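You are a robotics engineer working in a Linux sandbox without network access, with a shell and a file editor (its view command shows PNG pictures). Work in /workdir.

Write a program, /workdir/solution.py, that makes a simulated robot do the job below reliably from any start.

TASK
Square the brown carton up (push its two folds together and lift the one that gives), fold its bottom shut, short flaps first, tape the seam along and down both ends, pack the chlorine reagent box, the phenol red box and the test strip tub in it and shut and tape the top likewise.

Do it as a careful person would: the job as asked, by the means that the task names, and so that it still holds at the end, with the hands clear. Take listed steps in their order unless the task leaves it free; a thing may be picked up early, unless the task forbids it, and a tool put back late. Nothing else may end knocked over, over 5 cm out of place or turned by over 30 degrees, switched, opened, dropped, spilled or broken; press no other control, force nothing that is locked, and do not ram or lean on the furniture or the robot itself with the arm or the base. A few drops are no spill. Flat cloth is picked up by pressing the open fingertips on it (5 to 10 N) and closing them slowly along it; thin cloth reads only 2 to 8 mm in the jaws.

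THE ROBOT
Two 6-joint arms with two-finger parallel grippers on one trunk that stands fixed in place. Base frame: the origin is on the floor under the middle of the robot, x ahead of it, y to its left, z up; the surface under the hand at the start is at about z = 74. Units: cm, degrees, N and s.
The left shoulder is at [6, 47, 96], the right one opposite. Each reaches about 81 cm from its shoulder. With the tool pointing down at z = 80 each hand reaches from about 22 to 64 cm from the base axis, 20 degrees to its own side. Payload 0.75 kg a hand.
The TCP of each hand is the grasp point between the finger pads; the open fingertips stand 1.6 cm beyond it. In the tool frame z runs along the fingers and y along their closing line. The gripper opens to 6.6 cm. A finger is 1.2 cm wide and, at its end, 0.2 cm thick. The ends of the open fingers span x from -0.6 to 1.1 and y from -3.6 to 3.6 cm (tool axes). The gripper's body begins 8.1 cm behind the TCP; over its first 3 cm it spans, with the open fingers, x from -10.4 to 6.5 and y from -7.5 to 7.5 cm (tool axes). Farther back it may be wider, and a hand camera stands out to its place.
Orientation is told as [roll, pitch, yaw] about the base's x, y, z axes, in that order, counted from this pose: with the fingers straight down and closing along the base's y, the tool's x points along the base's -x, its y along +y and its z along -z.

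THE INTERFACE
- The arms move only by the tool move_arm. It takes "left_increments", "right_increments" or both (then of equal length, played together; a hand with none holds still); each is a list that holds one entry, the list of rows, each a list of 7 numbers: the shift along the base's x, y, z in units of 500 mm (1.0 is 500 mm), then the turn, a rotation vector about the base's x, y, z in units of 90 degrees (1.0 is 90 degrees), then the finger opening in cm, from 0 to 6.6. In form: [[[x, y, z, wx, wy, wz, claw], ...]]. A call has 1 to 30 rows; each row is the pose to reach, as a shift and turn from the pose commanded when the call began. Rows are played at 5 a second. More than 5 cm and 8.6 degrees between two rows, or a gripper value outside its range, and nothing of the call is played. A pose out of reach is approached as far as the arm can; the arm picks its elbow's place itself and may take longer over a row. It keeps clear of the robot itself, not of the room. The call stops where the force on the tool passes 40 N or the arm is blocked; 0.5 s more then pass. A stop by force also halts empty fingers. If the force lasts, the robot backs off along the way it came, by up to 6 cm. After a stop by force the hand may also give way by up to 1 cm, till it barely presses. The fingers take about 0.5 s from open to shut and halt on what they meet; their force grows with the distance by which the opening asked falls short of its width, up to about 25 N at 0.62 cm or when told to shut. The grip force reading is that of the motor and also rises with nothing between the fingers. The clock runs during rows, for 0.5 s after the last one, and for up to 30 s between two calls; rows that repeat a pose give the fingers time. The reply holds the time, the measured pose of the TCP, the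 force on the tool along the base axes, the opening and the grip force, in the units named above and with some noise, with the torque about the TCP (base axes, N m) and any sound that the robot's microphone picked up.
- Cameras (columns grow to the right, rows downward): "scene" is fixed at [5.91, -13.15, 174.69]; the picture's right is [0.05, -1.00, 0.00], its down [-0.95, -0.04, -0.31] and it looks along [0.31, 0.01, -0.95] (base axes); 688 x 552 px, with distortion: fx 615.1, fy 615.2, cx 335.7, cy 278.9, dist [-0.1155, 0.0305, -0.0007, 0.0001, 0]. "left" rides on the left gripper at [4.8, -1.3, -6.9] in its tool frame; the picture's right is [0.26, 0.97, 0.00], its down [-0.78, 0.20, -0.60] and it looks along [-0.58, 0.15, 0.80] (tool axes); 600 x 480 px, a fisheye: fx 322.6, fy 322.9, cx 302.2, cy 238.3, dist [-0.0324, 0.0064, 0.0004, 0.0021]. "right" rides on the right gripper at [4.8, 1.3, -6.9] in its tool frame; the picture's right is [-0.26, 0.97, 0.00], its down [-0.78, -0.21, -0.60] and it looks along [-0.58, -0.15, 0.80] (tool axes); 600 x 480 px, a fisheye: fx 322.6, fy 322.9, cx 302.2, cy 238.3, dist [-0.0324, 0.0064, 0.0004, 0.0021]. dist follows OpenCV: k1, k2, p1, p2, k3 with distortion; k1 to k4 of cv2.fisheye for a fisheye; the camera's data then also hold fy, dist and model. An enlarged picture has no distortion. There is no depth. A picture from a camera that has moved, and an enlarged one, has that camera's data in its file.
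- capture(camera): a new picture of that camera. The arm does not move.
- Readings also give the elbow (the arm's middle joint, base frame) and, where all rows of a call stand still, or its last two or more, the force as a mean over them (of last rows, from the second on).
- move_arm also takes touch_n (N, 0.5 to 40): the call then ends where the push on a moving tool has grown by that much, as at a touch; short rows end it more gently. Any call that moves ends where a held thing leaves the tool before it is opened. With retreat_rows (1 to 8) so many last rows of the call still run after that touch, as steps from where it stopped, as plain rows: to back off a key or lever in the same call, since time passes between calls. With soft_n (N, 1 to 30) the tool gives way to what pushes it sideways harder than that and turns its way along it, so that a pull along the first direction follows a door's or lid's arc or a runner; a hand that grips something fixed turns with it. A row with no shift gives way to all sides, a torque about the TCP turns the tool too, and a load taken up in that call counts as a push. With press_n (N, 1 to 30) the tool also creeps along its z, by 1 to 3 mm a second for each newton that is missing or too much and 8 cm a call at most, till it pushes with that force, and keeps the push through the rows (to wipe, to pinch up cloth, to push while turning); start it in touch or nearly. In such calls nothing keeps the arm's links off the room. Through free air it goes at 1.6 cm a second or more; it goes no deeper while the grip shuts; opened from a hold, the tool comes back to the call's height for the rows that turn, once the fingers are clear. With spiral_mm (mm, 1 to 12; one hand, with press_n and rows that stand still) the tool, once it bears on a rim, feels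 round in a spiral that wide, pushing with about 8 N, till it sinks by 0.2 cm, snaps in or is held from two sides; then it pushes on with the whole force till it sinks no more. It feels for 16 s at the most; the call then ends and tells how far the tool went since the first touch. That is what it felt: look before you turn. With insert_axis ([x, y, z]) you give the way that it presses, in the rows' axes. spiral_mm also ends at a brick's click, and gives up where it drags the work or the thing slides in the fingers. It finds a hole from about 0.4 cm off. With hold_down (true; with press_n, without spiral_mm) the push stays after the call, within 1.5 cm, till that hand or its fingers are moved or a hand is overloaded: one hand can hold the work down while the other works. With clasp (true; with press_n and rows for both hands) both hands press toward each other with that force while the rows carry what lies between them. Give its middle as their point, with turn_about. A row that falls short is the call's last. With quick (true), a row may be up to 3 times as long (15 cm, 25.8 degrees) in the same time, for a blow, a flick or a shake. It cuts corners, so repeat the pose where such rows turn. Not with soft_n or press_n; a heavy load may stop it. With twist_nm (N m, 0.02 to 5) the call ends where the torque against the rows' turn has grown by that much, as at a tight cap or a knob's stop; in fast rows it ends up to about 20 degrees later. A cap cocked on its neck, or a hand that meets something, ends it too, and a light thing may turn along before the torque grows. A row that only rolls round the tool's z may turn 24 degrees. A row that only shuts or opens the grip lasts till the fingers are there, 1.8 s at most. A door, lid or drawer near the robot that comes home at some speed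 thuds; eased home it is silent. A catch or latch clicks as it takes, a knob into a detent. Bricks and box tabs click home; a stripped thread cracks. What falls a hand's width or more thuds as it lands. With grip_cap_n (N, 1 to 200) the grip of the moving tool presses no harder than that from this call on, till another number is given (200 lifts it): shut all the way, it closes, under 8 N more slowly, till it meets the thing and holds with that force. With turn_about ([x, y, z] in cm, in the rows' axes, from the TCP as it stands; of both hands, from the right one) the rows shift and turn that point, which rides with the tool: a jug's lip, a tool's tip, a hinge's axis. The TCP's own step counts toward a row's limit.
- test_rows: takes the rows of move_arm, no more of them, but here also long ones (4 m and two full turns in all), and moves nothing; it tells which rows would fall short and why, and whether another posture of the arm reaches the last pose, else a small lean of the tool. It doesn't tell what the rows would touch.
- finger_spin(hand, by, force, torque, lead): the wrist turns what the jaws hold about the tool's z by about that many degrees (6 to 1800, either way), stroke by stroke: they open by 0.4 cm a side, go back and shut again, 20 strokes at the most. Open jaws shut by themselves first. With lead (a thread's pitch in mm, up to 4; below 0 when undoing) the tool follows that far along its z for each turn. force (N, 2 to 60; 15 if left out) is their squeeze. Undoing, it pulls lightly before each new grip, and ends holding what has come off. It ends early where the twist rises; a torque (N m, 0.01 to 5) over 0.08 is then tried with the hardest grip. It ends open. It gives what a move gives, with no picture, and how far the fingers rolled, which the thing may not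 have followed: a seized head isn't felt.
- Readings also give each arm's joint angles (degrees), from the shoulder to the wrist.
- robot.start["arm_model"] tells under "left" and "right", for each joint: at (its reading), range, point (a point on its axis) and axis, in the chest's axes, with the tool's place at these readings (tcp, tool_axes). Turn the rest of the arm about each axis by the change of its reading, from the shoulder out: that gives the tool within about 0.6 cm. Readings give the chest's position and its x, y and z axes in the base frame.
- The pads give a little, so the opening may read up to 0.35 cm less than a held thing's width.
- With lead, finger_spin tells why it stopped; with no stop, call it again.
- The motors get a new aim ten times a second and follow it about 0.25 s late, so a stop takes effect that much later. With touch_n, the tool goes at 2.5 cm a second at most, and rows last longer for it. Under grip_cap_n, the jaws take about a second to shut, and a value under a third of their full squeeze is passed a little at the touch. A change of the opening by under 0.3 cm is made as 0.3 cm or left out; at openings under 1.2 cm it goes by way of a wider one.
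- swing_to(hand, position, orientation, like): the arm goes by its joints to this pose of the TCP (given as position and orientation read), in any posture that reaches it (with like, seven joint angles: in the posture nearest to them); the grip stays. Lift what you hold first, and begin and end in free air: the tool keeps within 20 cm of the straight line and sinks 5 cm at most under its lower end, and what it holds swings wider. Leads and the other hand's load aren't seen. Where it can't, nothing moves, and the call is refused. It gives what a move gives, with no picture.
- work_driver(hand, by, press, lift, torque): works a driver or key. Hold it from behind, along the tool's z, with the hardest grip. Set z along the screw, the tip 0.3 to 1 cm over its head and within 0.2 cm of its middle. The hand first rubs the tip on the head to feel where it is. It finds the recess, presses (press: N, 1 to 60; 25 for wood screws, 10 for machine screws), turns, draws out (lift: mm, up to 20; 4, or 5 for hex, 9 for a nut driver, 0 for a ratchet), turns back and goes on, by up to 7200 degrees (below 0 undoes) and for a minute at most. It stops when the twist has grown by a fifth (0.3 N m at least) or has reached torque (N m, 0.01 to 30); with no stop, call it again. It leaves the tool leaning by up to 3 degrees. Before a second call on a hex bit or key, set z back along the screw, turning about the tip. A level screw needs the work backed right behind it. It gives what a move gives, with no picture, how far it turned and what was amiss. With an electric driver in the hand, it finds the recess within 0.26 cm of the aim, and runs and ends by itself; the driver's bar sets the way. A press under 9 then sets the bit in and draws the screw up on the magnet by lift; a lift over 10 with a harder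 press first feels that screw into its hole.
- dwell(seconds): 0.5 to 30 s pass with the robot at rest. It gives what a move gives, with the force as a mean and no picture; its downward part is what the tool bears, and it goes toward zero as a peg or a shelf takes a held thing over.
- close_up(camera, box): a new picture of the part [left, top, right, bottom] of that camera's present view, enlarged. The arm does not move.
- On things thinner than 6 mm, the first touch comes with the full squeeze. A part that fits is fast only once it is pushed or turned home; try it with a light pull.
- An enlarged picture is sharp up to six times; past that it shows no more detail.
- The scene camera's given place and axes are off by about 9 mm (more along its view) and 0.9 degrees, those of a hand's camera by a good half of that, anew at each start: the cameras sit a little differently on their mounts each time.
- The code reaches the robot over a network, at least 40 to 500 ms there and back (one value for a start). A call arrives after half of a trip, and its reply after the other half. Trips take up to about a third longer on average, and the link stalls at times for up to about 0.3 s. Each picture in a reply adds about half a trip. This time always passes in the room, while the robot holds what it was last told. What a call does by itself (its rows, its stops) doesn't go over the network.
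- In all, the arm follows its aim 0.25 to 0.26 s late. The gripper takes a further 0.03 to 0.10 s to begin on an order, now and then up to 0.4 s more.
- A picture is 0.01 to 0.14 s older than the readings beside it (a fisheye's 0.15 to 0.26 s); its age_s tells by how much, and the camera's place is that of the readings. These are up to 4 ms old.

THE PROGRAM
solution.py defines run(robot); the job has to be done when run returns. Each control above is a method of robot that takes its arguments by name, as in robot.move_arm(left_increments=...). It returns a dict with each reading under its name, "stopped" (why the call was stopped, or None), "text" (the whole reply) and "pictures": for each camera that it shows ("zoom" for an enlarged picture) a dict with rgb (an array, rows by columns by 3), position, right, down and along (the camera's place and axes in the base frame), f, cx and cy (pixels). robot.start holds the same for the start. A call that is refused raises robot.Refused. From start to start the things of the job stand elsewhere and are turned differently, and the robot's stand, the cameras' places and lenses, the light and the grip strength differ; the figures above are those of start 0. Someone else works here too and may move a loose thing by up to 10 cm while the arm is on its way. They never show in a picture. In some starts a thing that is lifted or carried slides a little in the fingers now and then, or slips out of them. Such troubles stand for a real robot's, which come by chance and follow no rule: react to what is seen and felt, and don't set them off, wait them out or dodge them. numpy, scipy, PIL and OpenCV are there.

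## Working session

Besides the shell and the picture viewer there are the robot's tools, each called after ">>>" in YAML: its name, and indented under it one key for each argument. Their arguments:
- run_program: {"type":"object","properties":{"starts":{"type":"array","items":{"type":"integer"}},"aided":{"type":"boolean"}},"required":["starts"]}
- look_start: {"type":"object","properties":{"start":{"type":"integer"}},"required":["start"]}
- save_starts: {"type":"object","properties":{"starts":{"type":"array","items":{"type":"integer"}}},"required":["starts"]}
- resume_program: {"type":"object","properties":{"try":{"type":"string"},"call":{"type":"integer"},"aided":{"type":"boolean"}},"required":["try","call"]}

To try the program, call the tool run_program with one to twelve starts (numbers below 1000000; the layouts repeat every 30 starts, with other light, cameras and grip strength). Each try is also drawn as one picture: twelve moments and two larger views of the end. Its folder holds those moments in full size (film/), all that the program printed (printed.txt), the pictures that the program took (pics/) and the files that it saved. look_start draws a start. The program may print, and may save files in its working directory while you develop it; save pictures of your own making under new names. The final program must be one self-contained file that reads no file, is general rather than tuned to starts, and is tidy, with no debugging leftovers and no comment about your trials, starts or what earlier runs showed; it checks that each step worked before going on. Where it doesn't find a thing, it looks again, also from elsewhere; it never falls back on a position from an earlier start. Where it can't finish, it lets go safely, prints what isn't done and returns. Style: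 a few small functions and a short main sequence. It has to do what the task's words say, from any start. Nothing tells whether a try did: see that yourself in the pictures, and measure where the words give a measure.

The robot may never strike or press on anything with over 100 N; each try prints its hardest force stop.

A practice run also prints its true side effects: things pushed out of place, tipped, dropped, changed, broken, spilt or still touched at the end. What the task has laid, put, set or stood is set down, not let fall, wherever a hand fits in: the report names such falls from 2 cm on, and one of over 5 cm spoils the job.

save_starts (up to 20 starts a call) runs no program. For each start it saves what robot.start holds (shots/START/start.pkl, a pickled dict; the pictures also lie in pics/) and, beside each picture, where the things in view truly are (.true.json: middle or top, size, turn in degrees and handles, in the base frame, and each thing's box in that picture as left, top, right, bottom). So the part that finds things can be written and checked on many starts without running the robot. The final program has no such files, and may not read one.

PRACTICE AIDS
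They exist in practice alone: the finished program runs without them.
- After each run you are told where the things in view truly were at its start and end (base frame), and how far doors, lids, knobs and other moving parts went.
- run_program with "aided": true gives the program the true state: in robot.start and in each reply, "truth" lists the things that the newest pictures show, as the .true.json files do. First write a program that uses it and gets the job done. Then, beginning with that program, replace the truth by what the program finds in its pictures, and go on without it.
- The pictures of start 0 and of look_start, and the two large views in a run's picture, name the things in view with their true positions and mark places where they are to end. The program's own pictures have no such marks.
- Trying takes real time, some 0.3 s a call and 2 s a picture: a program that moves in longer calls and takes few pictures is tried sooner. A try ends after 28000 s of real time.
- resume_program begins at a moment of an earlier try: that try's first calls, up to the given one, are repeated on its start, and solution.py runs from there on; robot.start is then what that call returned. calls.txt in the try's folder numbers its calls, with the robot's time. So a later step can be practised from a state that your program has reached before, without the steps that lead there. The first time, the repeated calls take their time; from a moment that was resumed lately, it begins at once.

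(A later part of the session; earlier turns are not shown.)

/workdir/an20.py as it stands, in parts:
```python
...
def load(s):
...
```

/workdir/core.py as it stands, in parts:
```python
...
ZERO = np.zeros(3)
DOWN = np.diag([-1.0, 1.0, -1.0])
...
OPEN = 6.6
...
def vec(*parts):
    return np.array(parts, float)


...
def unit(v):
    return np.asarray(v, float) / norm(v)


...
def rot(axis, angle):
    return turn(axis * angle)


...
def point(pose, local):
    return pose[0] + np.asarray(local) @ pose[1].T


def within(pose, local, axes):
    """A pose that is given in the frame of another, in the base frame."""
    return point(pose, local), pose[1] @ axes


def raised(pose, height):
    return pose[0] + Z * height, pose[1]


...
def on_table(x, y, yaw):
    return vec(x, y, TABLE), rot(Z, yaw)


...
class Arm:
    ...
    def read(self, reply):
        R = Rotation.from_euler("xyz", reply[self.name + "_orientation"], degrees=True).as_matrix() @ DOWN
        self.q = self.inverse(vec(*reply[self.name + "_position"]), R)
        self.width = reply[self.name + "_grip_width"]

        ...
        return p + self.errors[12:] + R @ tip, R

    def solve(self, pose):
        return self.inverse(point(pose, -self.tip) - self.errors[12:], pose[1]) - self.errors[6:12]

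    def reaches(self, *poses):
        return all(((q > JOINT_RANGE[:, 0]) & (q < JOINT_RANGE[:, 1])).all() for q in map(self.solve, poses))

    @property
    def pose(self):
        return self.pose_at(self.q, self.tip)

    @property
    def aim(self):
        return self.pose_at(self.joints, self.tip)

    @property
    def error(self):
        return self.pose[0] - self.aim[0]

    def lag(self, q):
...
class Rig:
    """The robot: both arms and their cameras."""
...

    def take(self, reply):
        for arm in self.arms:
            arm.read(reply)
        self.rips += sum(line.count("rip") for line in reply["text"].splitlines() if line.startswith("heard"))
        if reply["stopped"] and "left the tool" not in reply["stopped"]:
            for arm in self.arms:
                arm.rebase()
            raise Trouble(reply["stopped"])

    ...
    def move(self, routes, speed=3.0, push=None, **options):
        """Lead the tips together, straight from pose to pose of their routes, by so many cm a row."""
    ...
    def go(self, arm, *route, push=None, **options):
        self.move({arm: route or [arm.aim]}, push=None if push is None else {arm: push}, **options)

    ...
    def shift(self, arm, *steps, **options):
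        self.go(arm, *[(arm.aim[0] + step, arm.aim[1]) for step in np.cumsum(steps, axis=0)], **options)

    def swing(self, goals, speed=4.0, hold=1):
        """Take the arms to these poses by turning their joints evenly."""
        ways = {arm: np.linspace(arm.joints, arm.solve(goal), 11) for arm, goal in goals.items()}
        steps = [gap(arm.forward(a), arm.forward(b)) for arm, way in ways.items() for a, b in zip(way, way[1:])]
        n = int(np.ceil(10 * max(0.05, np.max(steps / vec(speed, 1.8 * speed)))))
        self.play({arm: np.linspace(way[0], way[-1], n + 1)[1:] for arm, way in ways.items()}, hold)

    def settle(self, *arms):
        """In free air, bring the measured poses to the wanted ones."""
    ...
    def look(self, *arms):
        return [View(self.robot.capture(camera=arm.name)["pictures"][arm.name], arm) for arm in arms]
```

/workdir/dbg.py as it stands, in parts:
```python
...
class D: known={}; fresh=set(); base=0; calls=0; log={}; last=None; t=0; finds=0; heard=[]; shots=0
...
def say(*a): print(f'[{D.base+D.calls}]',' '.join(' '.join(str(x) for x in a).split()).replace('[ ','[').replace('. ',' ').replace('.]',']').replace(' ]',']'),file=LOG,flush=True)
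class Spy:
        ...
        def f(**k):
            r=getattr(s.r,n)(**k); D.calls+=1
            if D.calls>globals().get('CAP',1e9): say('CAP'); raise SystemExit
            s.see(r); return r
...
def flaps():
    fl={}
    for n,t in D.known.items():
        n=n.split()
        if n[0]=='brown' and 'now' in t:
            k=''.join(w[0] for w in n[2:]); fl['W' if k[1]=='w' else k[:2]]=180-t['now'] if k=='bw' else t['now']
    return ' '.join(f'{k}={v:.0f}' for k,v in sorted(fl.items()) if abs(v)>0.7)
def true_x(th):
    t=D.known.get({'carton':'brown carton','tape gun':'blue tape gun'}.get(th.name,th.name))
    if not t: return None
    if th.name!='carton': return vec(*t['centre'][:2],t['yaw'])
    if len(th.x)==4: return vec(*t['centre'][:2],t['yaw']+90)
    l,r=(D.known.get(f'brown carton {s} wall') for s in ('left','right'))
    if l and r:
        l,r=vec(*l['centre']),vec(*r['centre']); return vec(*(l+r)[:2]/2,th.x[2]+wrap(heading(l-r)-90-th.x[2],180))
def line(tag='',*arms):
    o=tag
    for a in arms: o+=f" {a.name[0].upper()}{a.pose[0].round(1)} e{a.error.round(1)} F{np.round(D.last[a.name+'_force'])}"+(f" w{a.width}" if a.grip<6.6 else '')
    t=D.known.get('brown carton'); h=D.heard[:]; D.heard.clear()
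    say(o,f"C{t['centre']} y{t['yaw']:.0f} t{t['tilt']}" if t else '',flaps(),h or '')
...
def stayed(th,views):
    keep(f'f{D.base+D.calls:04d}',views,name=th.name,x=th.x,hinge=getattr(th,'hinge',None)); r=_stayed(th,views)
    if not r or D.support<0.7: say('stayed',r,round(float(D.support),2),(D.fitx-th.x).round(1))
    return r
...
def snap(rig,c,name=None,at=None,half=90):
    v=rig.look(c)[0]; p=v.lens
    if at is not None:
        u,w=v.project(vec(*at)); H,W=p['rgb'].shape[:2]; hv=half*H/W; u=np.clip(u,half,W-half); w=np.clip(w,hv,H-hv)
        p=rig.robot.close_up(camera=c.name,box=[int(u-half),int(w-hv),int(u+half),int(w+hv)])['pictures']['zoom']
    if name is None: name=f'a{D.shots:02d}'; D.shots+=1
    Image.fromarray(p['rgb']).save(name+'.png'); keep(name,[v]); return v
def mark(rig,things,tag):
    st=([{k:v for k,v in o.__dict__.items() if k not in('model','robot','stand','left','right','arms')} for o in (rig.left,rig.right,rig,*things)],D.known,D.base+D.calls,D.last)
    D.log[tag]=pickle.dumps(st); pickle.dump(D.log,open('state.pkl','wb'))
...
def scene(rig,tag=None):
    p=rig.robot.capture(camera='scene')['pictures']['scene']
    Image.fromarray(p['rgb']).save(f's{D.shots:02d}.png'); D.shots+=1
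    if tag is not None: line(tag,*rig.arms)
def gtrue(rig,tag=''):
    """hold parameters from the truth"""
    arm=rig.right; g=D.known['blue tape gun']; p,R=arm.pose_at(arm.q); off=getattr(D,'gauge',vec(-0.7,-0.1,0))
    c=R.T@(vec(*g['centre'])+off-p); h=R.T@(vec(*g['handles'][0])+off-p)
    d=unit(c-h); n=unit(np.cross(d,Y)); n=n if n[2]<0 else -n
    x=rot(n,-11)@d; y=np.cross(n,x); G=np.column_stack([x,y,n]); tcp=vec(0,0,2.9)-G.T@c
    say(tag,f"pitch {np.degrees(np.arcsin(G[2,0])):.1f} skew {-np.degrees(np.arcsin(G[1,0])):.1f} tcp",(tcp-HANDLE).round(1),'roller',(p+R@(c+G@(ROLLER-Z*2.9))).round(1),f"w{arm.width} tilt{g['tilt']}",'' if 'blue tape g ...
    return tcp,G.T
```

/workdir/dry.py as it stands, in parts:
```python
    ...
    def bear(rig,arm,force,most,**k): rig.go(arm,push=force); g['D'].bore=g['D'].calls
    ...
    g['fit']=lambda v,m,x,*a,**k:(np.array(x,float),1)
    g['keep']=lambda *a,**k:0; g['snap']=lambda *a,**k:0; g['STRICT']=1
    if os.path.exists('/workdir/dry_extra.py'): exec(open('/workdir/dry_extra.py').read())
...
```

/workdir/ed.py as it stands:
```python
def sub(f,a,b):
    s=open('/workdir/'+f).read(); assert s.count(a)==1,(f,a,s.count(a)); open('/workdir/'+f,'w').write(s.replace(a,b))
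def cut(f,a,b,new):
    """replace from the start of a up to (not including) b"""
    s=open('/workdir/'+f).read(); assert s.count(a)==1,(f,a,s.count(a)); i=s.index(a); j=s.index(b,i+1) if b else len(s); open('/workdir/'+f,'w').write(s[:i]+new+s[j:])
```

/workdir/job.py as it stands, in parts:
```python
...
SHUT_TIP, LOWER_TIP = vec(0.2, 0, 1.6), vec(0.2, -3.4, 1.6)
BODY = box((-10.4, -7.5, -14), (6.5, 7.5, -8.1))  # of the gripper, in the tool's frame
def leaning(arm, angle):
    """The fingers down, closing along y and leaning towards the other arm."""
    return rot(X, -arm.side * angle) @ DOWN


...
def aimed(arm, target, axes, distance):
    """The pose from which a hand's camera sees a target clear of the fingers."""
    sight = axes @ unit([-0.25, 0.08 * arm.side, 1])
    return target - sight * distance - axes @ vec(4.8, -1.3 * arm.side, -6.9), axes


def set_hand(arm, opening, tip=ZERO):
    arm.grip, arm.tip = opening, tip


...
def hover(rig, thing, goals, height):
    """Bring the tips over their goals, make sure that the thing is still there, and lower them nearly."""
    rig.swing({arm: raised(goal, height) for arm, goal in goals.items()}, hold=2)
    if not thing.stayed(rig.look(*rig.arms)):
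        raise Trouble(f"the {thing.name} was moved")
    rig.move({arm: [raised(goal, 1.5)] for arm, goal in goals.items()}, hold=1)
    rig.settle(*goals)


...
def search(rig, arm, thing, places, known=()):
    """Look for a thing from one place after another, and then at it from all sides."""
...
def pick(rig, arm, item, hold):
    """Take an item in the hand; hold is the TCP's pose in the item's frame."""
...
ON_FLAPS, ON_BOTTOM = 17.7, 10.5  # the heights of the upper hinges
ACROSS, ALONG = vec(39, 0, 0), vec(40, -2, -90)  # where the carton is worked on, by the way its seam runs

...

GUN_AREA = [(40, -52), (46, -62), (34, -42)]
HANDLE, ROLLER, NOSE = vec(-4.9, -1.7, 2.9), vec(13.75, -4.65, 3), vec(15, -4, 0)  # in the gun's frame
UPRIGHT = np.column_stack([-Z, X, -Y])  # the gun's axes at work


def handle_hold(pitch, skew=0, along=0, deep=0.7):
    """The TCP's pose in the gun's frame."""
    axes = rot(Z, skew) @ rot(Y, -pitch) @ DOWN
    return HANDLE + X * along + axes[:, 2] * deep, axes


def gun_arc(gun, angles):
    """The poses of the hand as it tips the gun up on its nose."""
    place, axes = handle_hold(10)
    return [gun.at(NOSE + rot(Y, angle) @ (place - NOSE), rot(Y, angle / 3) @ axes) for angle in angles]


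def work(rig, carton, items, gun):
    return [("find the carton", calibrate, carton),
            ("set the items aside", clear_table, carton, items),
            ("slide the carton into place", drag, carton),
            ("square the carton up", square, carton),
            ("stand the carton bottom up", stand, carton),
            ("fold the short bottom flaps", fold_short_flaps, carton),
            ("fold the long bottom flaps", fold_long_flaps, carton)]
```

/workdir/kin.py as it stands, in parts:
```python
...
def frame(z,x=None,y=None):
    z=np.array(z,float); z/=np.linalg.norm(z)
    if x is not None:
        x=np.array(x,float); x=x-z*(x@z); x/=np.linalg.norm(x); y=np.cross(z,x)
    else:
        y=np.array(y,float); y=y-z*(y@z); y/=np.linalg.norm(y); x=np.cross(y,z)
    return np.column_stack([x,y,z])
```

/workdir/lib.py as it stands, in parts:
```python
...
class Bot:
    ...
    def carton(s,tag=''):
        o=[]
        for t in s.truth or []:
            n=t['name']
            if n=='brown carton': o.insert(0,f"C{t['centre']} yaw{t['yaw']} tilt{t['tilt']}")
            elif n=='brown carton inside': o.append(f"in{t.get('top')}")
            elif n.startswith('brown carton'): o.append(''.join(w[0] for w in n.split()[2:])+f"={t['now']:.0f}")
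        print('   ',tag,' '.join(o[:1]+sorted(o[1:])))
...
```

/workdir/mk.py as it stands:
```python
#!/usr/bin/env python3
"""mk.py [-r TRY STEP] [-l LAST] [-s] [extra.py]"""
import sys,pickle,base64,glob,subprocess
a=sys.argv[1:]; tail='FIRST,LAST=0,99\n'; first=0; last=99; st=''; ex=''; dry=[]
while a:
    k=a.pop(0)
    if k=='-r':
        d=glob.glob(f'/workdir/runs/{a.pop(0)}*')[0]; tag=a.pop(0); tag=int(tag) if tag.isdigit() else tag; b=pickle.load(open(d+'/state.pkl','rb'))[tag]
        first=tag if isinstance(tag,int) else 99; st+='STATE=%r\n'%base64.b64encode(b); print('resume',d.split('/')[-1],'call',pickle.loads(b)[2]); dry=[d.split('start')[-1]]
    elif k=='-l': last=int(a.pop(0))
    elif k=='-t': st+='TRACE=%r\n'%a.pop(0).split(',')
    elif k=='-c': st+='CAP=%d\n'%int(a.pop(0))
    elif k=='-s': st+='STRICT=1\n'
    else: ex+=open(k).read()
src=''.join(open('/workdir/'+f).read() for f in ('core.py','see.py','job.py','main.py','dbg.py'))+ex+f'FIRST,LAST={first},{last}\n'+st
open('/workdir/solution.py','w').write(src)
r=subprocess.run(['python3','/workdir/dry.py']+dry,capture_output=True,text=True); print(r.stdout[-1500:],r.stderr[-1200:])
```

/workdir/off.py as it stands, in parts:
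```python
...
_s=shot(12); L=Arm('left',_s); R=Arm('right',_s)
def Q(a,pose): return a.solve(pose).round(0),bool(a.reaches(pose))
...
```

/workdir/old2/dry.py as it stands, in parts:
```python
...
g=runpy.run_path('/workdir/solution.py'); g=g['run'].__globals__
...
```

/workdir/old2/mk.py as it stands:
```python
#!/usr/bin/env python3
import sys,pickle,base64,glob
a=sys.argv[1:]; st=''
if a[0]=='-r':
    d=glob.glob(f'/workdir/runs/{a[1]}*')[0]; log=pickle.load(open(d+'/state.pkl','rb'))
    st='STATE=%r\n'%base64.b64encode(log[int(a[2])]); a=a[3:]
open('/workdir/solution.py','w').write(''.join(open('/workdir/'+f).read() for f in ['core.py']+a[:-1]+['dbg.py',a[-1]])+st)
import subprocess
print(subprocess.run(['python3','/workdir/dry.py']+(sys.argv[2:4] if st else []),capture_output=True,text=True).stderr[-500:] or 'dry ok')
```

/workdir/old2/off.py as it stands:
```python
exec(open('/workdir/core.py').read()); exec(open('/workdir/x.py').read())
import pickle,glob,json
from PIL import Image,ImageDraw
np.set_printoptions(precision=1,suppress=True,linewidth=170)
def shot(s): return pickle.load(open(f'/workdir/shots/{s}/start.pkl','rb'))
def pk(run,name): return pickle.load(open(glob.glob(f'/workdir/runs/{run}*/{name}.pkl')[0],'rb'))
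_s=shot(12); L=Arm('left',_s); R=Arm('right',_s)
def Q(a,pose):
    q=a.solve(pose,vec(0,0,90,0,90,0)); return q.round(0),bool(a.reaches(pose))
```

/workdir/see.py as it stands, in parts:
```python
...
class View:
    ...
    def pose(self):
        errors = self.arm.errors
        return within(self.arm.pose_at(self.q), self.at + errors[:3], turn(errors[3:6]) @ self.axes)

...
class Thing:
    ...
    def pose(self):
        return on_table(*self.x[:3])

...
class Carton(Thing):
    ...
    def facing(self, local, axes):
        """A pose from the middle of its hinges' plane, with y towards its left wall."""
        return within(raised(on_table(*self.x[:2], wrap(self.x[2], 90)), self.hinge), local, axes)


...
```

>>> resume_program:
  try: "076_start12"
  call: 293
  aided: true

```text
start 12: the program ran to its end; ended at 636 s after 34 calls; force stops 0; side effects: test gun is still touched; picture: runs/077_start12/film.png
truly, at the start (base frame, cm): brown carton middle [36.0, -4.1, 74.2], turned -78.0 degrees; chlorine reagent box middle [42.6, 20.5, 75.7], turned -34.0 degrees; brown carton inside top [31.6, -5.0, 81.8], turned -78.0 degrees; phenol red box middle [31.6, 26.9, 75.5], turned 141.0 degrees; test strip tub middle [55.7, 16.3, 76.2], turned -112.0 degrees; brown carton left bottom flap middle [26.9, -2.5, 74.8], turned to 0.0 degrees (shut 90.0, open 0.0); brown carton left top flap middle [43.5, 1.1, 74.8], turned to 0.0 degrees (shut 90.0, open 0.0); brown carton front bottom flap middle [27.3, -6.0, 74.2], turned to 0.0 degrees (shut 90.0, open 0.0); brown carton left wall middle [35.2, -0.7, 74.8], turned to 2.0 degrees (shut 90.0, open 0.0); brown carton back bottom flap middle [30.5, -20.6, 75.1], turned to 0.0 degrees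 (shut 90.0, open 0.0); brown carton back wall middle [39.2, -18.7, 75.1], turned to 178.0 degrees (shut 90.0, open 0.0); brown carton front top flap middle [44.7, -2.2, 74.2], turned to 0.0 degrees (shut 90.0, open 0.0); brown carton back top flap middle [47.9, -16.8, 75.1], turned to 0.0 degrees (shut 90.0, open 0.0)
truly, at the end (base frame, cm): brown carton middle [41.2, 6.8, 86.6], turned 177.0 degrees; chlorine reagent box middle [27.8, 16.3, 75.7], turned 0.0 degrees; phenol red box middle [27.8, 26.1, 75.5], turned -180.0 degrees; test strip tub middle [55.7, 19.0, 76.2], turned -113.0 degrees; blue tape gun middle [39.2, -29.4, 102.6], turned 52.0 degrees; brown carton back bottom flap middle [40.2, -5.8, 94.4], turned to 44.3 degrees (shut 90.0, open 0.0); brown carton front bottom flap middle [41.1, 4.2, 94.5], turned to 43.4 degrees (shut 90.0, open 0.0); brown carton right bottom flap middle [33.3, -0.5, 91.5], turned to 87.8 degrees (shut 90.0, open 0.0); brown carton back wall middle [40.0, -8.5, 86.6], turned to 91.5 degrees (shut 90.0, open 0.0); brown carton left bottom flap middle [48.0, -1.1, 91.5], turned to 87.8 degrees (shut 90.0, open 0.0); brown carton right wall middle [29.5, -0.2, 86.6], turned to 88.5 degrees (shut 90.0, open 0.0); brown carton right top flap middle [29.5, -0.2, 78.2], turned to -0.0 degrees (shut 90.0, open 0.0)
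truly, parts that move: brown carton left bottom flap turns from 90 (shut) to 0 (open) degrees: 0 at the start, 0 to 144.9 on the way, 87.8 at the end; brown carton left top flap turns from 90 (shut) to 0 (open) degrees: 0 at the start, 0 to 0.3 on the way, 0.3 at the end; brown carton front bottom flap turns from 90 (shut) to 0 (open) degrees: 0 at the start, -1.5 to 75 on the way, 43.4 at the end; brown carton left wall turns from 90 (shut) to 0 (open) degrees: 2 at the start, 2 to 88.5 on the way, 88.5 at the end; brown carton back bottom flap turns from 90 (shut) to 0 (open) degrees: 0 at the start, -1.4 to 83 on the way, 44.3 at the end; brown carton back wall turns from 90 (shut) to 0 (open) degrees: 178 at the start, 91.5 to 178 on the way, 91.5 at the end; brown carton front top flap turns from 90 (shut) to 0 (open) degrees: 0 at the start, 0 to 0.5 on the way, 0.5 at the end; brown carton back top flap turns from 90 (shut) to 0 (open) degrees: 0 at the start, -1.9 to 2.3 on the way, 1.9 at the end
```

```bash
cd /workdir && ./tr_ 077 140 400 200; ./ms 077 '[as][01]*' 4
```

```text
[293] == end t=577
[295] find tape g r [38.8 -50.9 3.5] err [-0.9 -0.2 1.5] s0.67 moved 64.0
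[303] find tape g rrrr [38.8 -50.7 1.2] err [-0.9 0 -0.8] s0.66 moved 0.2
[305] find tape g r [38.9 -50.7 4.1] err [-0.8 0 2.1] s0.71 moved 0.1
[310] held pitch 9.8 skew 2.0 tcp [-0.2 0.1 -0.7] roller [53 -54.9 77] w2.19 tilt0
[312] arc pitch 36.9 skew 0.6 tcp [-0.7 -0.1 -0.6] roller [59.7 -54 78.3] w2.17 tilt47
[314] up pitch 36.6 skew 0.4 tcp [-0.7 -0.1 -0.7] roller [60.1 -54 86.7] w2.17 tilt47
[316] show pitch 36.6 skew 0.6 tcp [-0.7 -0.2 -0.6] roller [36 -27 88.5] w2.17 tilt100
[319] cap14 pitch 36.5 skew 0.7 tcp [-0.8 -0.2 -0.6] roller [35.9 -27 88.5] w2.17 tilt100
[322] cap10 pitch 36.5 skew 0.7 tcp [-0.8 -0.2 -0.6] roller [35.9 -27 88.5] w2.17 tilt100
[322] [41 -15 96 53 56 27] [28 11 122]
[324] [53 11 73 41 48 38] [31 -3 117]
[326] [76 -1 104 -35 6 125] [21 -4 113]
9
```

View /workdir/v/m.jpg

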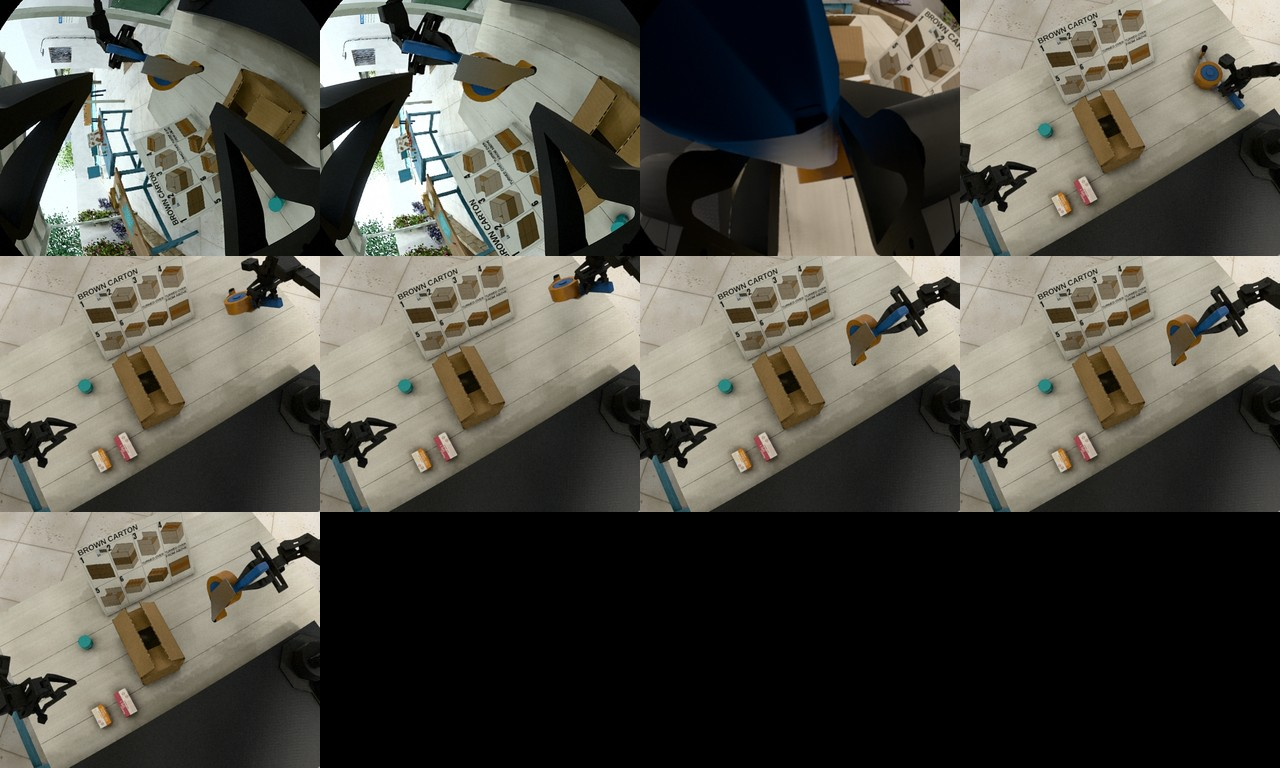

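```bash
cd /workdir && cat > an27.py <<'E'
from off import *
exec(open('/workdir/job.py').read())
hold=HANDLE+vec(-0.7,0,-0.6),rot(Y,-36.6)@DOWN
R.tip=hold[1].T@(ROLLER-hold[0]); print(R.tip)
for cx,cy in ((37,-3),(38,-4)):
  for hinge in (17.7,10.5):
    print('--',cx,cy,hinge)
    for s,z,le in ((14.5,-5.5,9),(13,-5.5,9),(13,0,9),(13,1.5,12),(11,3,15),(0,2,15),(-11,2,15),(-11,2,45),(-13,0,55),(-13,-5.5,55),(-13,-5.5,70),(-15,-5.5,70),(-16,5,55)):
        P=vec(cx+s,cy,74+hinge+z),rot(Y,-le)@UPRIGHT@hold[1]
        t=point(P,-R.tip); b=point((t,P[1]),BODY); print((s,z,le),*Q(R,P),t.round(),'body zmin',b[:,2].min().round(1))
E
python3 an27.py
```

```text
[-15.95  -2.95  10.97]
-- 37 -3 17.7
(14.5, -5.5, 9) [ 33.  35.  54.  46.  59. 106.] True [ 51.  -2. 106.] body zmin 101.1
(13, -5.5, 9) [ 34.  32.  60.  47.  57. 105.] True [ 50.  -2. 106.] body zmin 101.1
(13, 0, 9) [ 34.  33.  47.  42.  65. 114.] True [ 50.  -2. 111.] body zmin 106.6
(13, 1.5, 12) [ 35.  30.  50.  41.  63. 113.] True [ 49.  -2. 113.] body zmin 107.7
(11, 3, 15) [ 38.  22.  60.  39.  58. 111.] True [ 46.  -2. 114.] body zmin 108.8
(0, 2, 15) [ 48.   5.  86.  37.  44. 114.] True [ 35.  -2. 113.] body zmin 107.8
(-11, 2, 15) [ 63.  -7. 100.  24.  35. 132.] True [ 24.  -2. 113.] body zmin 107.8
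(-11, 2, 45) [  90.  -11.  118.  -68.   27. -153.] True [ 14.  -2. 109.] body zmin 101.7
(-13, 0, 55) [ 102.   -6.  124.  -93.   40. -130.] True [ 10.  -2. 105.] body zmin 97.1
(-13, -5.5, 55) [ 102.    1.  129. -106.   42. -112.] True [ 10.  -2. 100.] body zmin 91.6
(-13, -5.5, 70) [ 110.   13.  130. -113.   60. -108.] True [ 7. -2. 96.] body zmin 87.3
(-15, -5.5, 70) [ 113.   14.  129. -109.   62. -109.] True [ 5. -2. 96.] body zmin 87.3
(-16, 5, 55) [ 107.   -8.  117.  -80.   46. -144.] True [  7.  -2. 110.] body zmin 102.1
-- 37 -3 10.5
(14.5, -5.5, 9) [33. 37. 65. 53. 51. 94.] True [51. -2. 99.] body zmin 93.9
(13, -5.5, 9) [34. 34. 70. 54. 49. 93.] True [50. -2. 99.] body zmin 93.9
(13, 0, 9) [ 34.  32.  63.  48.  55. 102.] True [ 50.  -2. 104.] body zmin 99.4
(13, 1.5, 12) [ 35.  29.  66.  47.  53. 101.] True [ 49.  -2. 106.] body zmin 100.5
(11, 3, 15) [38. 22. 74. 47. 48. 99.] True [ 46.  -2. 107.] body zmin 101.6
(0, 2, 15) [ 48.   7.  98.  48.  35. 100.] True [ 35.  -2. 106.] body zmin 100.6
(-11, 2, 15) [ 63.  -4. 112.  36.  23. 118.] True [ 24.  -2. 106.] body zmin 100.6
(-11, 2, 45) [  90.   -5.  127.  -98.   25. -120.] True [ 14.  -2. 102.] body zmin 94.5
(-13, 0, 55) [ 102.    3.  131. -110.   43. -107.] True [10. -2. 98.] body zmin 89.9
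(-13, -5.5, 55) [ 102.   12.  133. -120.   48.  -92.] True [10. -2. 93.] body zmin 84.4
(-13, -5.5, 70) [ 110.   27.  130. -119.   66.  -94.] True [ 7. -2. 88.] body zmin 80.1
(-15, -5.5, 70) [ 113.   27.  129. -115.   67.  -96.] True [ 5. -2. 88.] body zmin 80.1
(-16, 5, 55) [ 107.   -2.  125.  -94.   45. -124.] True [  7.  -2. 103.] body zmin 94.9
-- 38 -4 17.7
(14.5, -5.5, 9) [ 32.  36.  53.  46.  61. 105.] True [ 52.  -3. 106.] body zmin 101.1
(13, -5.5, 9) [ 33.  33.  59.  47.  58. 104.] True [ 51.  -3. 106.] body zmin 101.1
(13, 0, 9) [ 33.  34.  46.  43.  67. 113.] True [ 51.  -3. 111.] body zmin 106.6
(13, 1.5, 12) [ 34.  30.  49.  42.  64. 112.] True [ 50.  -3. 113.] body zmin 107.7
(11, 3, 15) [ 36.  23.  59.  40.  59. 110.] True [ 47.  -3. 114.] body zmin 108.8
(0, 2, 15) [ 46.   5.  86.  39.  46. 112.] True [ 36.  -3. 113.] body zmin 107.8
(-11, 2, 15) [ 60.  -8. 101.  27.  36. 128.] True [ 25.  -3. 113.] body zmin 107.8
(-11, 2, 45) [  88.  -13.  120.  -67.   25. -155.] True [ 15.  -3. 109.] body zmin 101.7
(-13, 0, 55) [ 100.   -8.  127.  -94.   39. -129.] True [ 11.  -3. 105.] body zmin 97.1
(-13, -5.5, 55) [ 100.   -1.  132. -108.   41. -111.] True [ 11.  -3. 100.] body zmin 91.6
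(-13, -5.5, 70) [ 109.   12.  133. -114.   60. -106.] True [ 8. -3. 96.] body zmin 87.3
(-15, -5.5, 70) [ 112.   13.  132. -111.   62. -108.] True [ 6. -3. 96.] body zmin 87.3
(-16, 5, 55) [ 106.  -11.  119.  -80.   45. -144.] True [  8.  -3. 110.] body zmin 102.1
-- 38 -4 10.5
(14.5, -5.5, 9) [32. 38. 64. 53. 53. 94.] True [52. -3. 99.] body zmin 93.9
(13, -5.5, 9) [33. 35. 69. 54. 51. 92.] True [51. -3. 99.] body zmin 93.9
(13, 0, 9) [ 33.  33.  61.  49.  56. 101.] True [ 51.  -3. 104.] body zmin 99.4
(13, 1.5, 12) [ 34.  29.  65.  48.  54. 100.] True [ 50.  -3. 106.] body zmin 100.5
(11, 3, 15) [36. 22. 73. 47. 49. 98.] True [ 47.  -3. 107.] body zmin 101.6
(0, 2, 15) [46.  7. 98. 49. 36. 98.] True [ 36.  -3. 106.] body zmin 100.6
(-11, 2, 15) [ 60.  -5. 113.  40.  24. 113.] True [ 25.  -3. 106.] body zmin 100.6
(-11, 2, 45) [  88.   -7.  129. -100.   24. -118.] True [ 15.  -3. 102.] body zmin 94.5
(-13, 0, 55) [ 100.    1.  133. -112.   42. -106.] True [11. -3. 98.] body zmin 89.9
(-13, -5.5, 55) [ 100.   11.  136. -123.   48.  -90.] True [11. -3. 93.] body zmin 84.4
(-13, -5.5, 70) [ 109.   26.  133. -121.   66.  -92.] True [ 8. -3. 88.] body zmin 80.1
(-15, -5.5, 70) [ 112.   26.  132. -117.   67.  -94.] True [ 6. -3. 88.] body zmin 80.1
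(-16, 5, 55) [ 106.   -4.  128.  -95.   44. -123.] True [  8.  -3. 103.] body zmin 94.9
```

```bash
cd /workdir && python3 -c "
from off import *
m=_s['arm_model']['right']; print([(j['at'],j['range']) for j in (m['joints'] if 'joints' in m else m)])
" 2>&1 | tail -3; python3 - <<'E'
from off import *
print(_s['arm_model']['right'])
import re
for r in ('057','059','060'):
    b=pickle.load(open(glob.glob(f'/workdir/runs/{r}*/state.pkl')[0],'rb')); print(type(b), list(b)[:12] if isinstance(b,dict) else len(b))
E
```

```text
    m=_s['arm_model']['right']; print([(j['at'],j['range']) for j in (m['joints'] if 'joints' in m else m)])
      ^^
NameError: name '_s' is not definedTraceback (most recent call last):
  File "<stdin>", line 2, in <module>
NameError: name '_s' is not defined
```

```bash
cd /workdir && python3 - <<'E'
import pickle,glob
s=pickle.load(open('shots/12/start.pkl','rb'))
m=s['arm_model']['right']
for j in m['joints']: print(j)
for r in ('057','059','060'):
    b=pickle.load(open(glob.glob(f'/workdir/runs/{r}*/state.pkl')[0],'rb')); print(type(b), list(b)[:12] if isinstance(b,dict) else len(b))
E
head -c 600 runs/060*/calls.txt | head -3
```

```text
1 0.2 s capture
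2 0.5 s close_up
3 1.0 s captureTraceback (most recent call last):
  File "<stdin>", line 4, in <module>
KeyError: 'joints'
```

```bash
cd /workdir && python3 - <<'E'
import pickle,glob
s=pickle.load(open('shots/12/start.pkl','rb'))
m=s['arm_model']['right']; print({k:v for k,v in m.items() if k in('at','range')} if isinstance(m,dict) else m)
for r in ('057','059','060'):
    b=pickle.load(open(glob.glob(f'/workdir/runs/{r}*/state.pkl')[0],'rb')); print(type(b), list(b)[:12] if isinstance(b,dict) else len(b))
E
```

```text
{'at': [61.08, 20.07, 0.0, 60.13, 0.0, 100.63, 60.8], 'range': [[-175.0, 175.0], [-104.0, 70.0], [0.0, 0.0], [2.0, 178.0], [-175.0, 175.0], [-105.0, 126.0], [-175.0, 175.0]]}
<class 'dict'> [239, 240, 241, 242, 243, 244, 245, 246, 247, 248, 249, 250]
<class 'dict'> [273, 274, 275, 276, 277, 278, 279, 280, 281, 282, 283, 284]
<class 'dict'> [288, 289, 290, 291, 292, 293, 294, 295, 296, 297, 298, 299]
```

```bash
cd /workdir && cat > an27.py <<'E'
from off import *
exec(open('/workdir/job.py').read())
for pitch in (36.6,20,5,-10):
  hold=HANDLE+vec(-0.7,0,-0.6),rot(Y,-pitch)@DOWN
  R.tip=hold[1].T@(ROLLER-hold[0])
  for cx,cy,phi in ((37,-3,0),(40,-5,0),(40,-8,10),(38,-8,20),(38,-12,20),(36,-10,30)):
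    o=''
    for hinge in (17.7,10.5):
      F=raised(on_table(cx,cy,phi),hinge); q=lambda s,z,le:R.solve(within(F,(s,0,z),rot(Y,-le)@UPRIGHT@hold[1]))
      o+=f'| far q3 {q(13,0.5,10)[2]:.0f} near '+' '.join(f"{le}:"+'/'.join(f'{v%360:.0f}' for v in q(-13.5,-5,le)[3:]) for le in (35,45,55))
    print(pitch,cx,cy,phi,o)
E
python3 an27.py
```

```text
36.6 37 -3 0 | far q3 48 near 35:289/18/219 45:266/29/239 55:256/42/246| far q3 64 near 35:242/19/268 45:242/34/267 55:242/48/266
36.6 40 -5 0 | far q3 40 near 35:295/12/210 45:261/24/240 55:250/39/249| far q3 58 near 35:226/15/280 45:232/31/273 55:234/46/271
36.6 40 -8 10 | far q3 24 near 35:54/11/81 45:233/7/259 55:231/27/260| far q3 49 near 35:142/14/351 45:193/25/299 55:210/45/285
36.6 38 -8 20 | far q3 11 near 35:68/29/58 45:89/14/33 55:185/14/295| far q3 41 near 35:103/28/17 45:146/26/333 55:182/43/298
36.6 38 -12 20 | far q3 31 near 35:65/38/57 45:73/23/46 55:148/6/330| far q3 53 near 35:92/34/24 45:126/28/348 55:175/40/302
36.6 36 -10 30 | far q3 11 near 35:67/56/45 45:74/49/32 55:85/42/16| far q3 41 near 35:82/50/21 45:96/47/360 55:120/50/328
20 37 -3 0 | far q3 63 near 35:183/18/320 45:206/28/293 55:214/40/280| far q3 73 near 35:182/34/322 45:197/43/304 55:206/55/292
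20 40 -5 0 | far q3 56 near 35:160/19/340 45:191/26/305 55:204/39/287| far q3 67 near 35:169/35/330 45:187/44/310 55:198/55/296
20 40 -8 10 | far q3 44 near 35:112/34/18 45:137/31/346 55:165/37/314| far q3 57 near 35:132/45/351 45:153/50/326 55:170/62/306
20 38 -8 20 | far q3 31 near 35:95/52/25 45:107/47/5 55:126/46/339| far q3 49 near 35:110/56/360 45:124/58/337 55:141/68/312
20 38 -12 20 | far q3 44 near 35:88/60/27 45:96/56/11 55:109/52/351| far q3 58 near 35:100/62/2 45:113/63/340 55:128/72/312
20 36 -10 30 | far q3 24 near 35:80/74/24 45:85/73/9 55:89/74/351| far q3 45 near 35:87/72/2 45:92/73/342 55:99/76/316
5 37 -3 0 | far q3 70 near 35:158/41/341 45:170/45/322 55:180/52/305| far q3 77 near 35:163/57/333 45:172/62/318 55:180/69/305
5 40 -5 0 | far q3 63 near 35:147/44/348 45:159/47/328 55:170/53/311| far q3 71 near 35:154/59/337 45:163/64/321 55:171/71/307
5 40 -8 10 | far q3 51 near 35:118/59/4 45:127/59/346 55:138/62/326| far q3 60 near 35:126/69/346 45:135/73/328 55:144/80/310
5 38 -8 20 | far q3 40 near 35:102/72/10 45:107/72/353 55:113/73/334| far q3 51 near 35:107/77/350 45:112/80/331 55:118/84/310
5 38 -12 20 | far q3 50 near 35:95/79/11 45:98/79/355 55:102/79/337| far q3 59 near 35:99/82/349 45:102/83/330 55:106/87/307
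5 36 -10 30 | far q3 34 near 35:85/89/11 45:85/89/355 55:85/90/337| far q3 47 near 35:86/88/351 45:86/88/332 55:86/88/311
-10 37 -3 0 | far q3 72 near 35:148/66/344 45:152/67/330 55:156/69/316| far q3 77 near 35:151/79/335 45:154/81/322 55:158/83/310
-10 40 -5 0 | far q3 66 near 35:141/69/347 45:144/69/333 55:148/71/319| far q3 70 near 35:143/81/337 45:147/83/324 55:150/85/311
-10 40 -8 10 | far q3 54 near 35:118/81/356 45:120/81/341 55:123/82/325| far q3 59 near 35:119/89/340 45:121/91/325 55:123/93/309
-10 38 -8 20 | far q3 43 near 35:103/91/359 45:103/91/344 55:103/91/328| far q3 50 near 35:102/95/342 45:102/95/326 55:102/95/309
-10 38 -12 20 | far q3 53 near 35:96/96/359 45:95/95/344 55:94/95/327| far q3 58 near 35:94/97/340 45:93/97/323 55:92/96/304
-10 36 -10 30 | far q3 38 near 35:86/103/1 45:83/102/345 55:80/101/328| far q3 46 near 35:83/101/343 45:80/99/326 55:77/97/308
```

```bash
cd /workdir && python3 - <<'E'
from ed import *
sub('job.py','vec(40, -2, -90)','vec(39, -3, -90)')
cut('job.py','GUN_AREA = ','def work(','''GUN_AREA = [(40, -52), (46, -62), (34, -42)]
HANDLE, ROLLER = vec(-4.9, -1.7, 2.9), vec(13.75, -4.65, 3)  # in the gun's frame
UPRIGHT = np.column_stack([-Z, X, -Y])  # the gun's axes at work
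RESTING, WORKING = 36.5, -12  # the hand's pitch where the handle rests on its camera, and at work


def handle_hold(pitch):
    """The TCP's pose in the gun's frame. The gun can pivot between the pads."""
    return HANDLE - Z * 0.7, rot(Y, -pitch) @ DOWN


def gun_hand(carton, place, lean, pitch=WORKING):
    """The pose of the right hand's tip that puts the roller at this place of the carton."""
    hold, axes = handle_hold(pitch), rot(Y, -lean) @ UPRIGHT
    return within(carton.facing(place, axes), hold[0] - ROLLER + hold[1] @ hold_tip(), hold[1])


def hold_tip():
    place, axes = handle_hold(WORKING)
    return (ROLLER - place) @ axes


def take_gun(rig, gun):
    arm = rig.right
    search(rig, arm, gun, GUN_AREA)
    pick(rig, arm, gun, handle_hold(28))
    arm.load, arm.load_at = Z * 4.4, vec(-7, 2.5, 2)
    rig.shift(arm, Z * 4, vec(min(0, 22 - arm.aim[0][0]), 0, 14), speed=2)


def hold_shut(rig, carton):
    """Press the long flaps down at the near end, a finger of the left hand on each."""
    def fingers(height):
        return carton.facing((-8, 0, height), rot(Y, -20) @ rot(Z, 180) @ DOWN)

    arm = rig.left
    set_hand(arm, OPEN, SHUT_TIP)
    hover(rig, carton, {arm: fingers(5)}, 3)
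    for arm.grip, height in ((OPEN, 4), (5.6, 3), (4.8, 1.8), (4.8, 0.8)):
        rig.go(arm, fingers(height), speed=0.6)
    rig.bear(arm, -Z * 14, 3)


def set_gun(rig, carton):
    """With the gun's plate against the carton's side, turn the hand to its working pitch."""
    arm = rig.right
    set_hand(arm, 0, hold_tip())
    rig.swing({arm: gun_hand(carton, (4, -22, 0), 9, RESTING)}, speed=2.5)
    rig.go(arm, gun_hand(carton, (4, -12, -2), 9, RESTING), speed=2, hold=1)
    rig.settle(arm)
    rig.go(arm, *[gun_hand(carton, (4, -10.85, -2), 9, pitch) for pitch in np.linspace(RESTING, WORKING, 7)],
           speed=1.5, hold=2)
    rig.go(arm, gun_hand(carton, (6, -13, -2), 9), gun_hand(carton, (15, -13, -3), 9), speed=1.5)


def lay_tape(rig, carton):
    """Lay one strip up the far end, along the seam and down the near end."""
    def roller(along, height, lean):
        return gun_hand(carton, (along, 0, height), lean)

    def where():
        middle, axes = carton.facing(ZERO, np.eye(3))
        return (right.aim[0] - middle) @ axes

    left, right = rig.arms
    seam = carton.facing(ZERO, np.eye(3))[1][:, 0]
    rig.go(right, roller(15, -5.5, 9), speed=1.5, hold=1)
    rig.settle(right)
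    rig.go(right, roller(13.8, -5.5, 9), speed=0.6)
    rig.go(left, push=-Z * 14 + seam * 3)
    rig.bear(right, -seam * 5, 6)
    far = where()[0]
    rig.go(right, roller(far, -0.5, 9), speed=0.4, hold=1)
    rig.move({right: [roller(13, -0.3, 9)], left: [left.aim]}, push={right: ZERO, left: -Z * 14}, speed=0.5)
    rig.go(right, roller(12.6, 1.4, 10), roller(10.8, 2.3, 12), speed=0.5)
    rig.bear(right, -Z * 8, 3)
    top = where()[2]
    rig.go(right, roller(1, top, 12), speed=0.4, hold=1)
    rig.shift(left, Z * 4, Y * 14 + Z * 3, push=ZERO)
    rig.go(right, roller(-10.6, top, 12), speed=0.4, hold=1)
    set_hand(left, 2, SHUT_TIP)
    press = carton.facing((2, 4.5, 0.5), leaning(left, 15))
    rig.swing({left: raised(press, 4)})
    rig.go(left, press, speed=1.5)
    rig.bear(left, -Z * 14, 3)
    rig.go(right, roller(-10.8, 2, 12), push=ZERO, speed=0.5)
    rig.go(right, roller(-11.5, 2.1, 55), speed=1.2)
    rig.go(right, roller(-13, 1.3, 55), roller(-13.3, -0.7, 55), speed=0.5)
    rig.go(left, push=-Z * 14 - seam * 3)
    rig.bear(right, seam * 5, 6)
    near = where()[0]
    rig.go(right, roller(near, -5.5, 55), speed=0.4, hold=1)
    rig.move({right: [roller(-14, -5.5, 55)], left: [left.aim]}, push={right: ZERO, left: -Z * 14}, speed=0.6)
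    rig.go(right, roller(-16, -3, 50), roller(-15, 5, 35), gun_hand(carton, (-4, -22, 5), 15), speed=2)
    rig.shift(left, Z * 4, Y * 10 + Z * 3, push=ZERO)


''')
E
cat > x1.py <<'E'
_pl=Rig.play
def pl(rig,tracks,*a,**k):
    _pl(rig,tracks,*a,**k); st=traceback.extract_stack()
    fs=[f for f in st if f.name in ('take_gun','hold_shut','set_gun','lay_tape')]
    if fs and not any(f.name in('settle','search','pick') for f in st) and 'blue tape gun' in D.known:
        c=D.things[0]; F=c.facing(ZERO,np.eye(3)); o=f'{(fs[-1].line or "")[4:30]}|'
        if not any(f.name=='bear' for f in st): scene(rig)
        for arm in tracks: o+=f" {arm.name[0].upper()}{((arm.pose[0]-F[0])@F[1]).round(1)} e{(arm.error@F[1]).round(1)}"
        if rig.right in tracks: gtrue(rig,o)
        else: say(o,(true_x(c)-c.x[:3]).round(1),flaps())
Rig.play=pl
def extra(rig,carton,items,gun):
    L,R=rig.arms
    take_gun(rig,gun); hold_shut(rig,carton); set_gun(rig,carton)
    mark(rig,D.things,'set')
    lay_tape(rig,carton); line('',L,R)
    rig.swing({L:aimed(L,vec(40,-1,90),leaning(L,35),36)},hold=2); snap(rig,L)
E
python3 - <<'E'
from ed import *
sub('dbg.py',"""'roller',(p+R@(c+G@(ROLLER-Z*2.9))).round(1),f"w{arm.width} tilt{g['tilt']}",""","""'ro',((p+R@(c+G@(ROLLER-Z*2.9))-F[0])@F[1]).round(1),f"w{arm.width}",""")
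sub('dbg.py',"""    d=unit(c-h); n=unit""","""    F=D.things[0].facing(ZERO,np.eye(3)); d=unit(c-h); n=unit""")
sub('dbg.py',"""f"pitch {np.degrees(np.arcsin(G[2,0])):.1f} skew {-np.degrees(np.arcsin(G[1,0])):.1f} tcp",""","""f"p{np.degrees(np.arcsin(G[2,0])):.0f} k{-np.degrees(np.arcsin(G[1,0])):.0f}",""")
sub('dry.py',"g['snap']=lambda *a,**k:0;","g['snap']=g['scene']=g['gtrue']=lambda *a,**k:0;")
E
python3 mk.py -r 076_start12 7 -s -c 190 x1.py
```

```text
resume 076_start12 call 293
12
 dry
 ['[293] == end t=0']
 [302] RANGE right [-15 7 149 104 7 -115] ['shift', 'go', 'move', 'pl']
 [326] CLEAR carton left ['extra', 'lay_tape', 'swing', 'pl'] [36.4 8.2 99.6]
 
```

```bash
cd /workdir && python3 - <<'E'
from ed import *
sub('job.py','min(0, 22 - arm','min(0, 33 - arm')
sub('job.py','''    rig.bear(arm, -Z * 14, 3)


def set_gun''','''    rig.bear(arm, -Z * 14, 3)
    carton.x[5:] = 90


def set_gun''')
sub('job.py','thing.stayed(rig.look(*rig.arms))','thing.stayed(rig.look(*rig.free))')
sub('core.py','''    def take(self, reply):''','''    @property
    def free(self):
        return [arm for arm in self.arms if not arm.load.any()]

    def take(self, reply):''')
E
python3 mk.py -r 076_start12 7 -s -c 190 x1.py
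```

```text
resume 076_start12 call 293
12
 dry
 ['[293] == end t=0']
 [302] RANGE right [-15 7 149 104 7 -115] ['shift', 'go', 'move', 'pl']
 
```

>>> resume_program:
  try: "076_start12"
  call: 293
  aided: true

```text
start 12: the program ran to its end; ended at 664 s after 53 calls; force stops 1, the hardest at 40 N; side effects: test carton back bottom is still touched; test carton front bottom is still touched; test gun is still touched; picture: runs/078_start12/film.png
truly, at the start (base frame, cm): brown carton middle [36.0, -4.1, 74.2], turned -78.0 degrees; chlorine reagent box middle [42.6, 20.5, 75.7], turned -34.0 degrees; brown carton inside top [31.6, -5.0, 81.8], turned -78.0 degrees; phenol red box middle [31.6, 26.9, 75.5], turned 141.0 degrees; test strip tub middle [55.7, 16.3, 76.2], turned -112.0 degrees; brown carton left bottom flap middle [26.9, -2.5, 74.8], turned to 0.0 degrees (shut 90.0, open 0.0); brown carton left top flap middle [43.5, 1.1, 74.8], turned to 0.0 degrees (shut 90.0, open 0.0); brown carton front bottom flap middle [27.3, -6.0, 74.2], turned to 0.0 degrees (shut 90.0, open 0.0); brown carton left wall middle [35.2, -0.7, 74.8], turned to 2.0 degrees (shut 90.0, open 0.0); brown carton back bottom flap middle [30.5, -20.6, 75.1], turned to 0.0 degrees (shut 90.0, open 0.0); brown carton back wall middle [39.2, -18.7, 75.1], turned to 178.0 degrees (shut 90.0, open 0.0); brown carton front top flap middle [44.7, -2.2, 74.2], turned to 0.0 degrees (shut 90.0, open 0.0); brown carton back top flap middle [47.9, -16.8, 75.1], turned to 0.0 degrees (shut 90.0, open 0.0)
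truly, at the end (base frame, cm): brown carton middle [41.1, 7.4, 86.6], turned 179.0 degrees; chlorine reagent box middle [27.8, 16.3, 75.7], turned 0.0 degrees; brown carton inside top [40.9, -0.3, 91.1], turned 179.0 degrees; phenol red box middle [27.8, 26.1, 75.5], turned -180.0 degrees; test strip tub middle [55.7, 19.0, 76.2], turned -113.0 degrees; brown carton right bottom flap middle [33.2, -0.3, 91.3], turned to 89.6 degrees (shut 90.0, open 0.0); blue tape gun middle [56.8, -0.9, 97.1], turned 1.0 degrees; brown carton right wall middle [29.4, 0.0, 86.6], turned to 87.8 degrees (shut 90.0, open 0.0); brown carton back bottom flap middle [40.2, -4.2, 92.0], turned to 85.9 degrees (shut 90.0, open 0.0); brown carton front bottom flap middle [41.0, 3.6, 92.1], turned to 84.7 degrees (shut 90.0, open 0.0); brown carton left bottom flap middle [48.0, -0.4, 91.4], turned to 89.5 degrees (shut 90.0, open 0.0); brown carton back wall middle [40.1, -8.0, 86.6], turned to 92.2 degrees (shut 90.0, open 0.0); brown carton left wall middle [51.8, -0.6, 86.6], turned to 87.8 degrees (shut 90.0, open 0.0); brown carton back top flap middle [40.1, -8.0, 77.8], turned to 0.3 degrees (shut 90.0, open 0.0); brown carton left top flap middle [51.8, -0.6, 78.2], turned to 0.3 degrees (shut 90.0, open 0.0); leaflet middle [71.4, -14.1, 87.3], turned -91.0 degrees
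truly, parts that move: brown carton left bottom flap turns from 90 (shut) to 0 (open) degrees: 0 at the start, 0 to 90 on the way, 89.5 at the end; brown carton left top flap turns from 90 (shut) to 0 (open) degrees: 0 at the start, 0 to 0.3 on the way, 0.3 at the end; brown carton front bottom flap turns from 90 (shut) to 0 (open) degrees: 0 at the start, 0 to 90.3 on the way, 84.7 at the end; brown carton left wall turns from 90 (shut) to 0 (open) degrees: 2 at the start, 2 to 88.5 on the way, 87.8 at the end; brown carton back bottom flap turns from 90 (shut) to 0 (open) degrees: 0 at the start, 0 to 90.3 on the way, 85.9 at the end; brown carton back wall turns from 90 (shut) to 0 (open) degrees: 178 at the start, 91.5 to 178 on the way, 92.2 at the end; brown carton front top flap turns from 90 (shut) to 0 (open) degrees: 0 at the start, 0 to 0.5 on the way, 0.5 at the end; brown carton back top flap turns from 90 (shut) to 0 (open) degrees: 0 at the start, -0.5 to 1.9 on the way, 0.3 at the end
```

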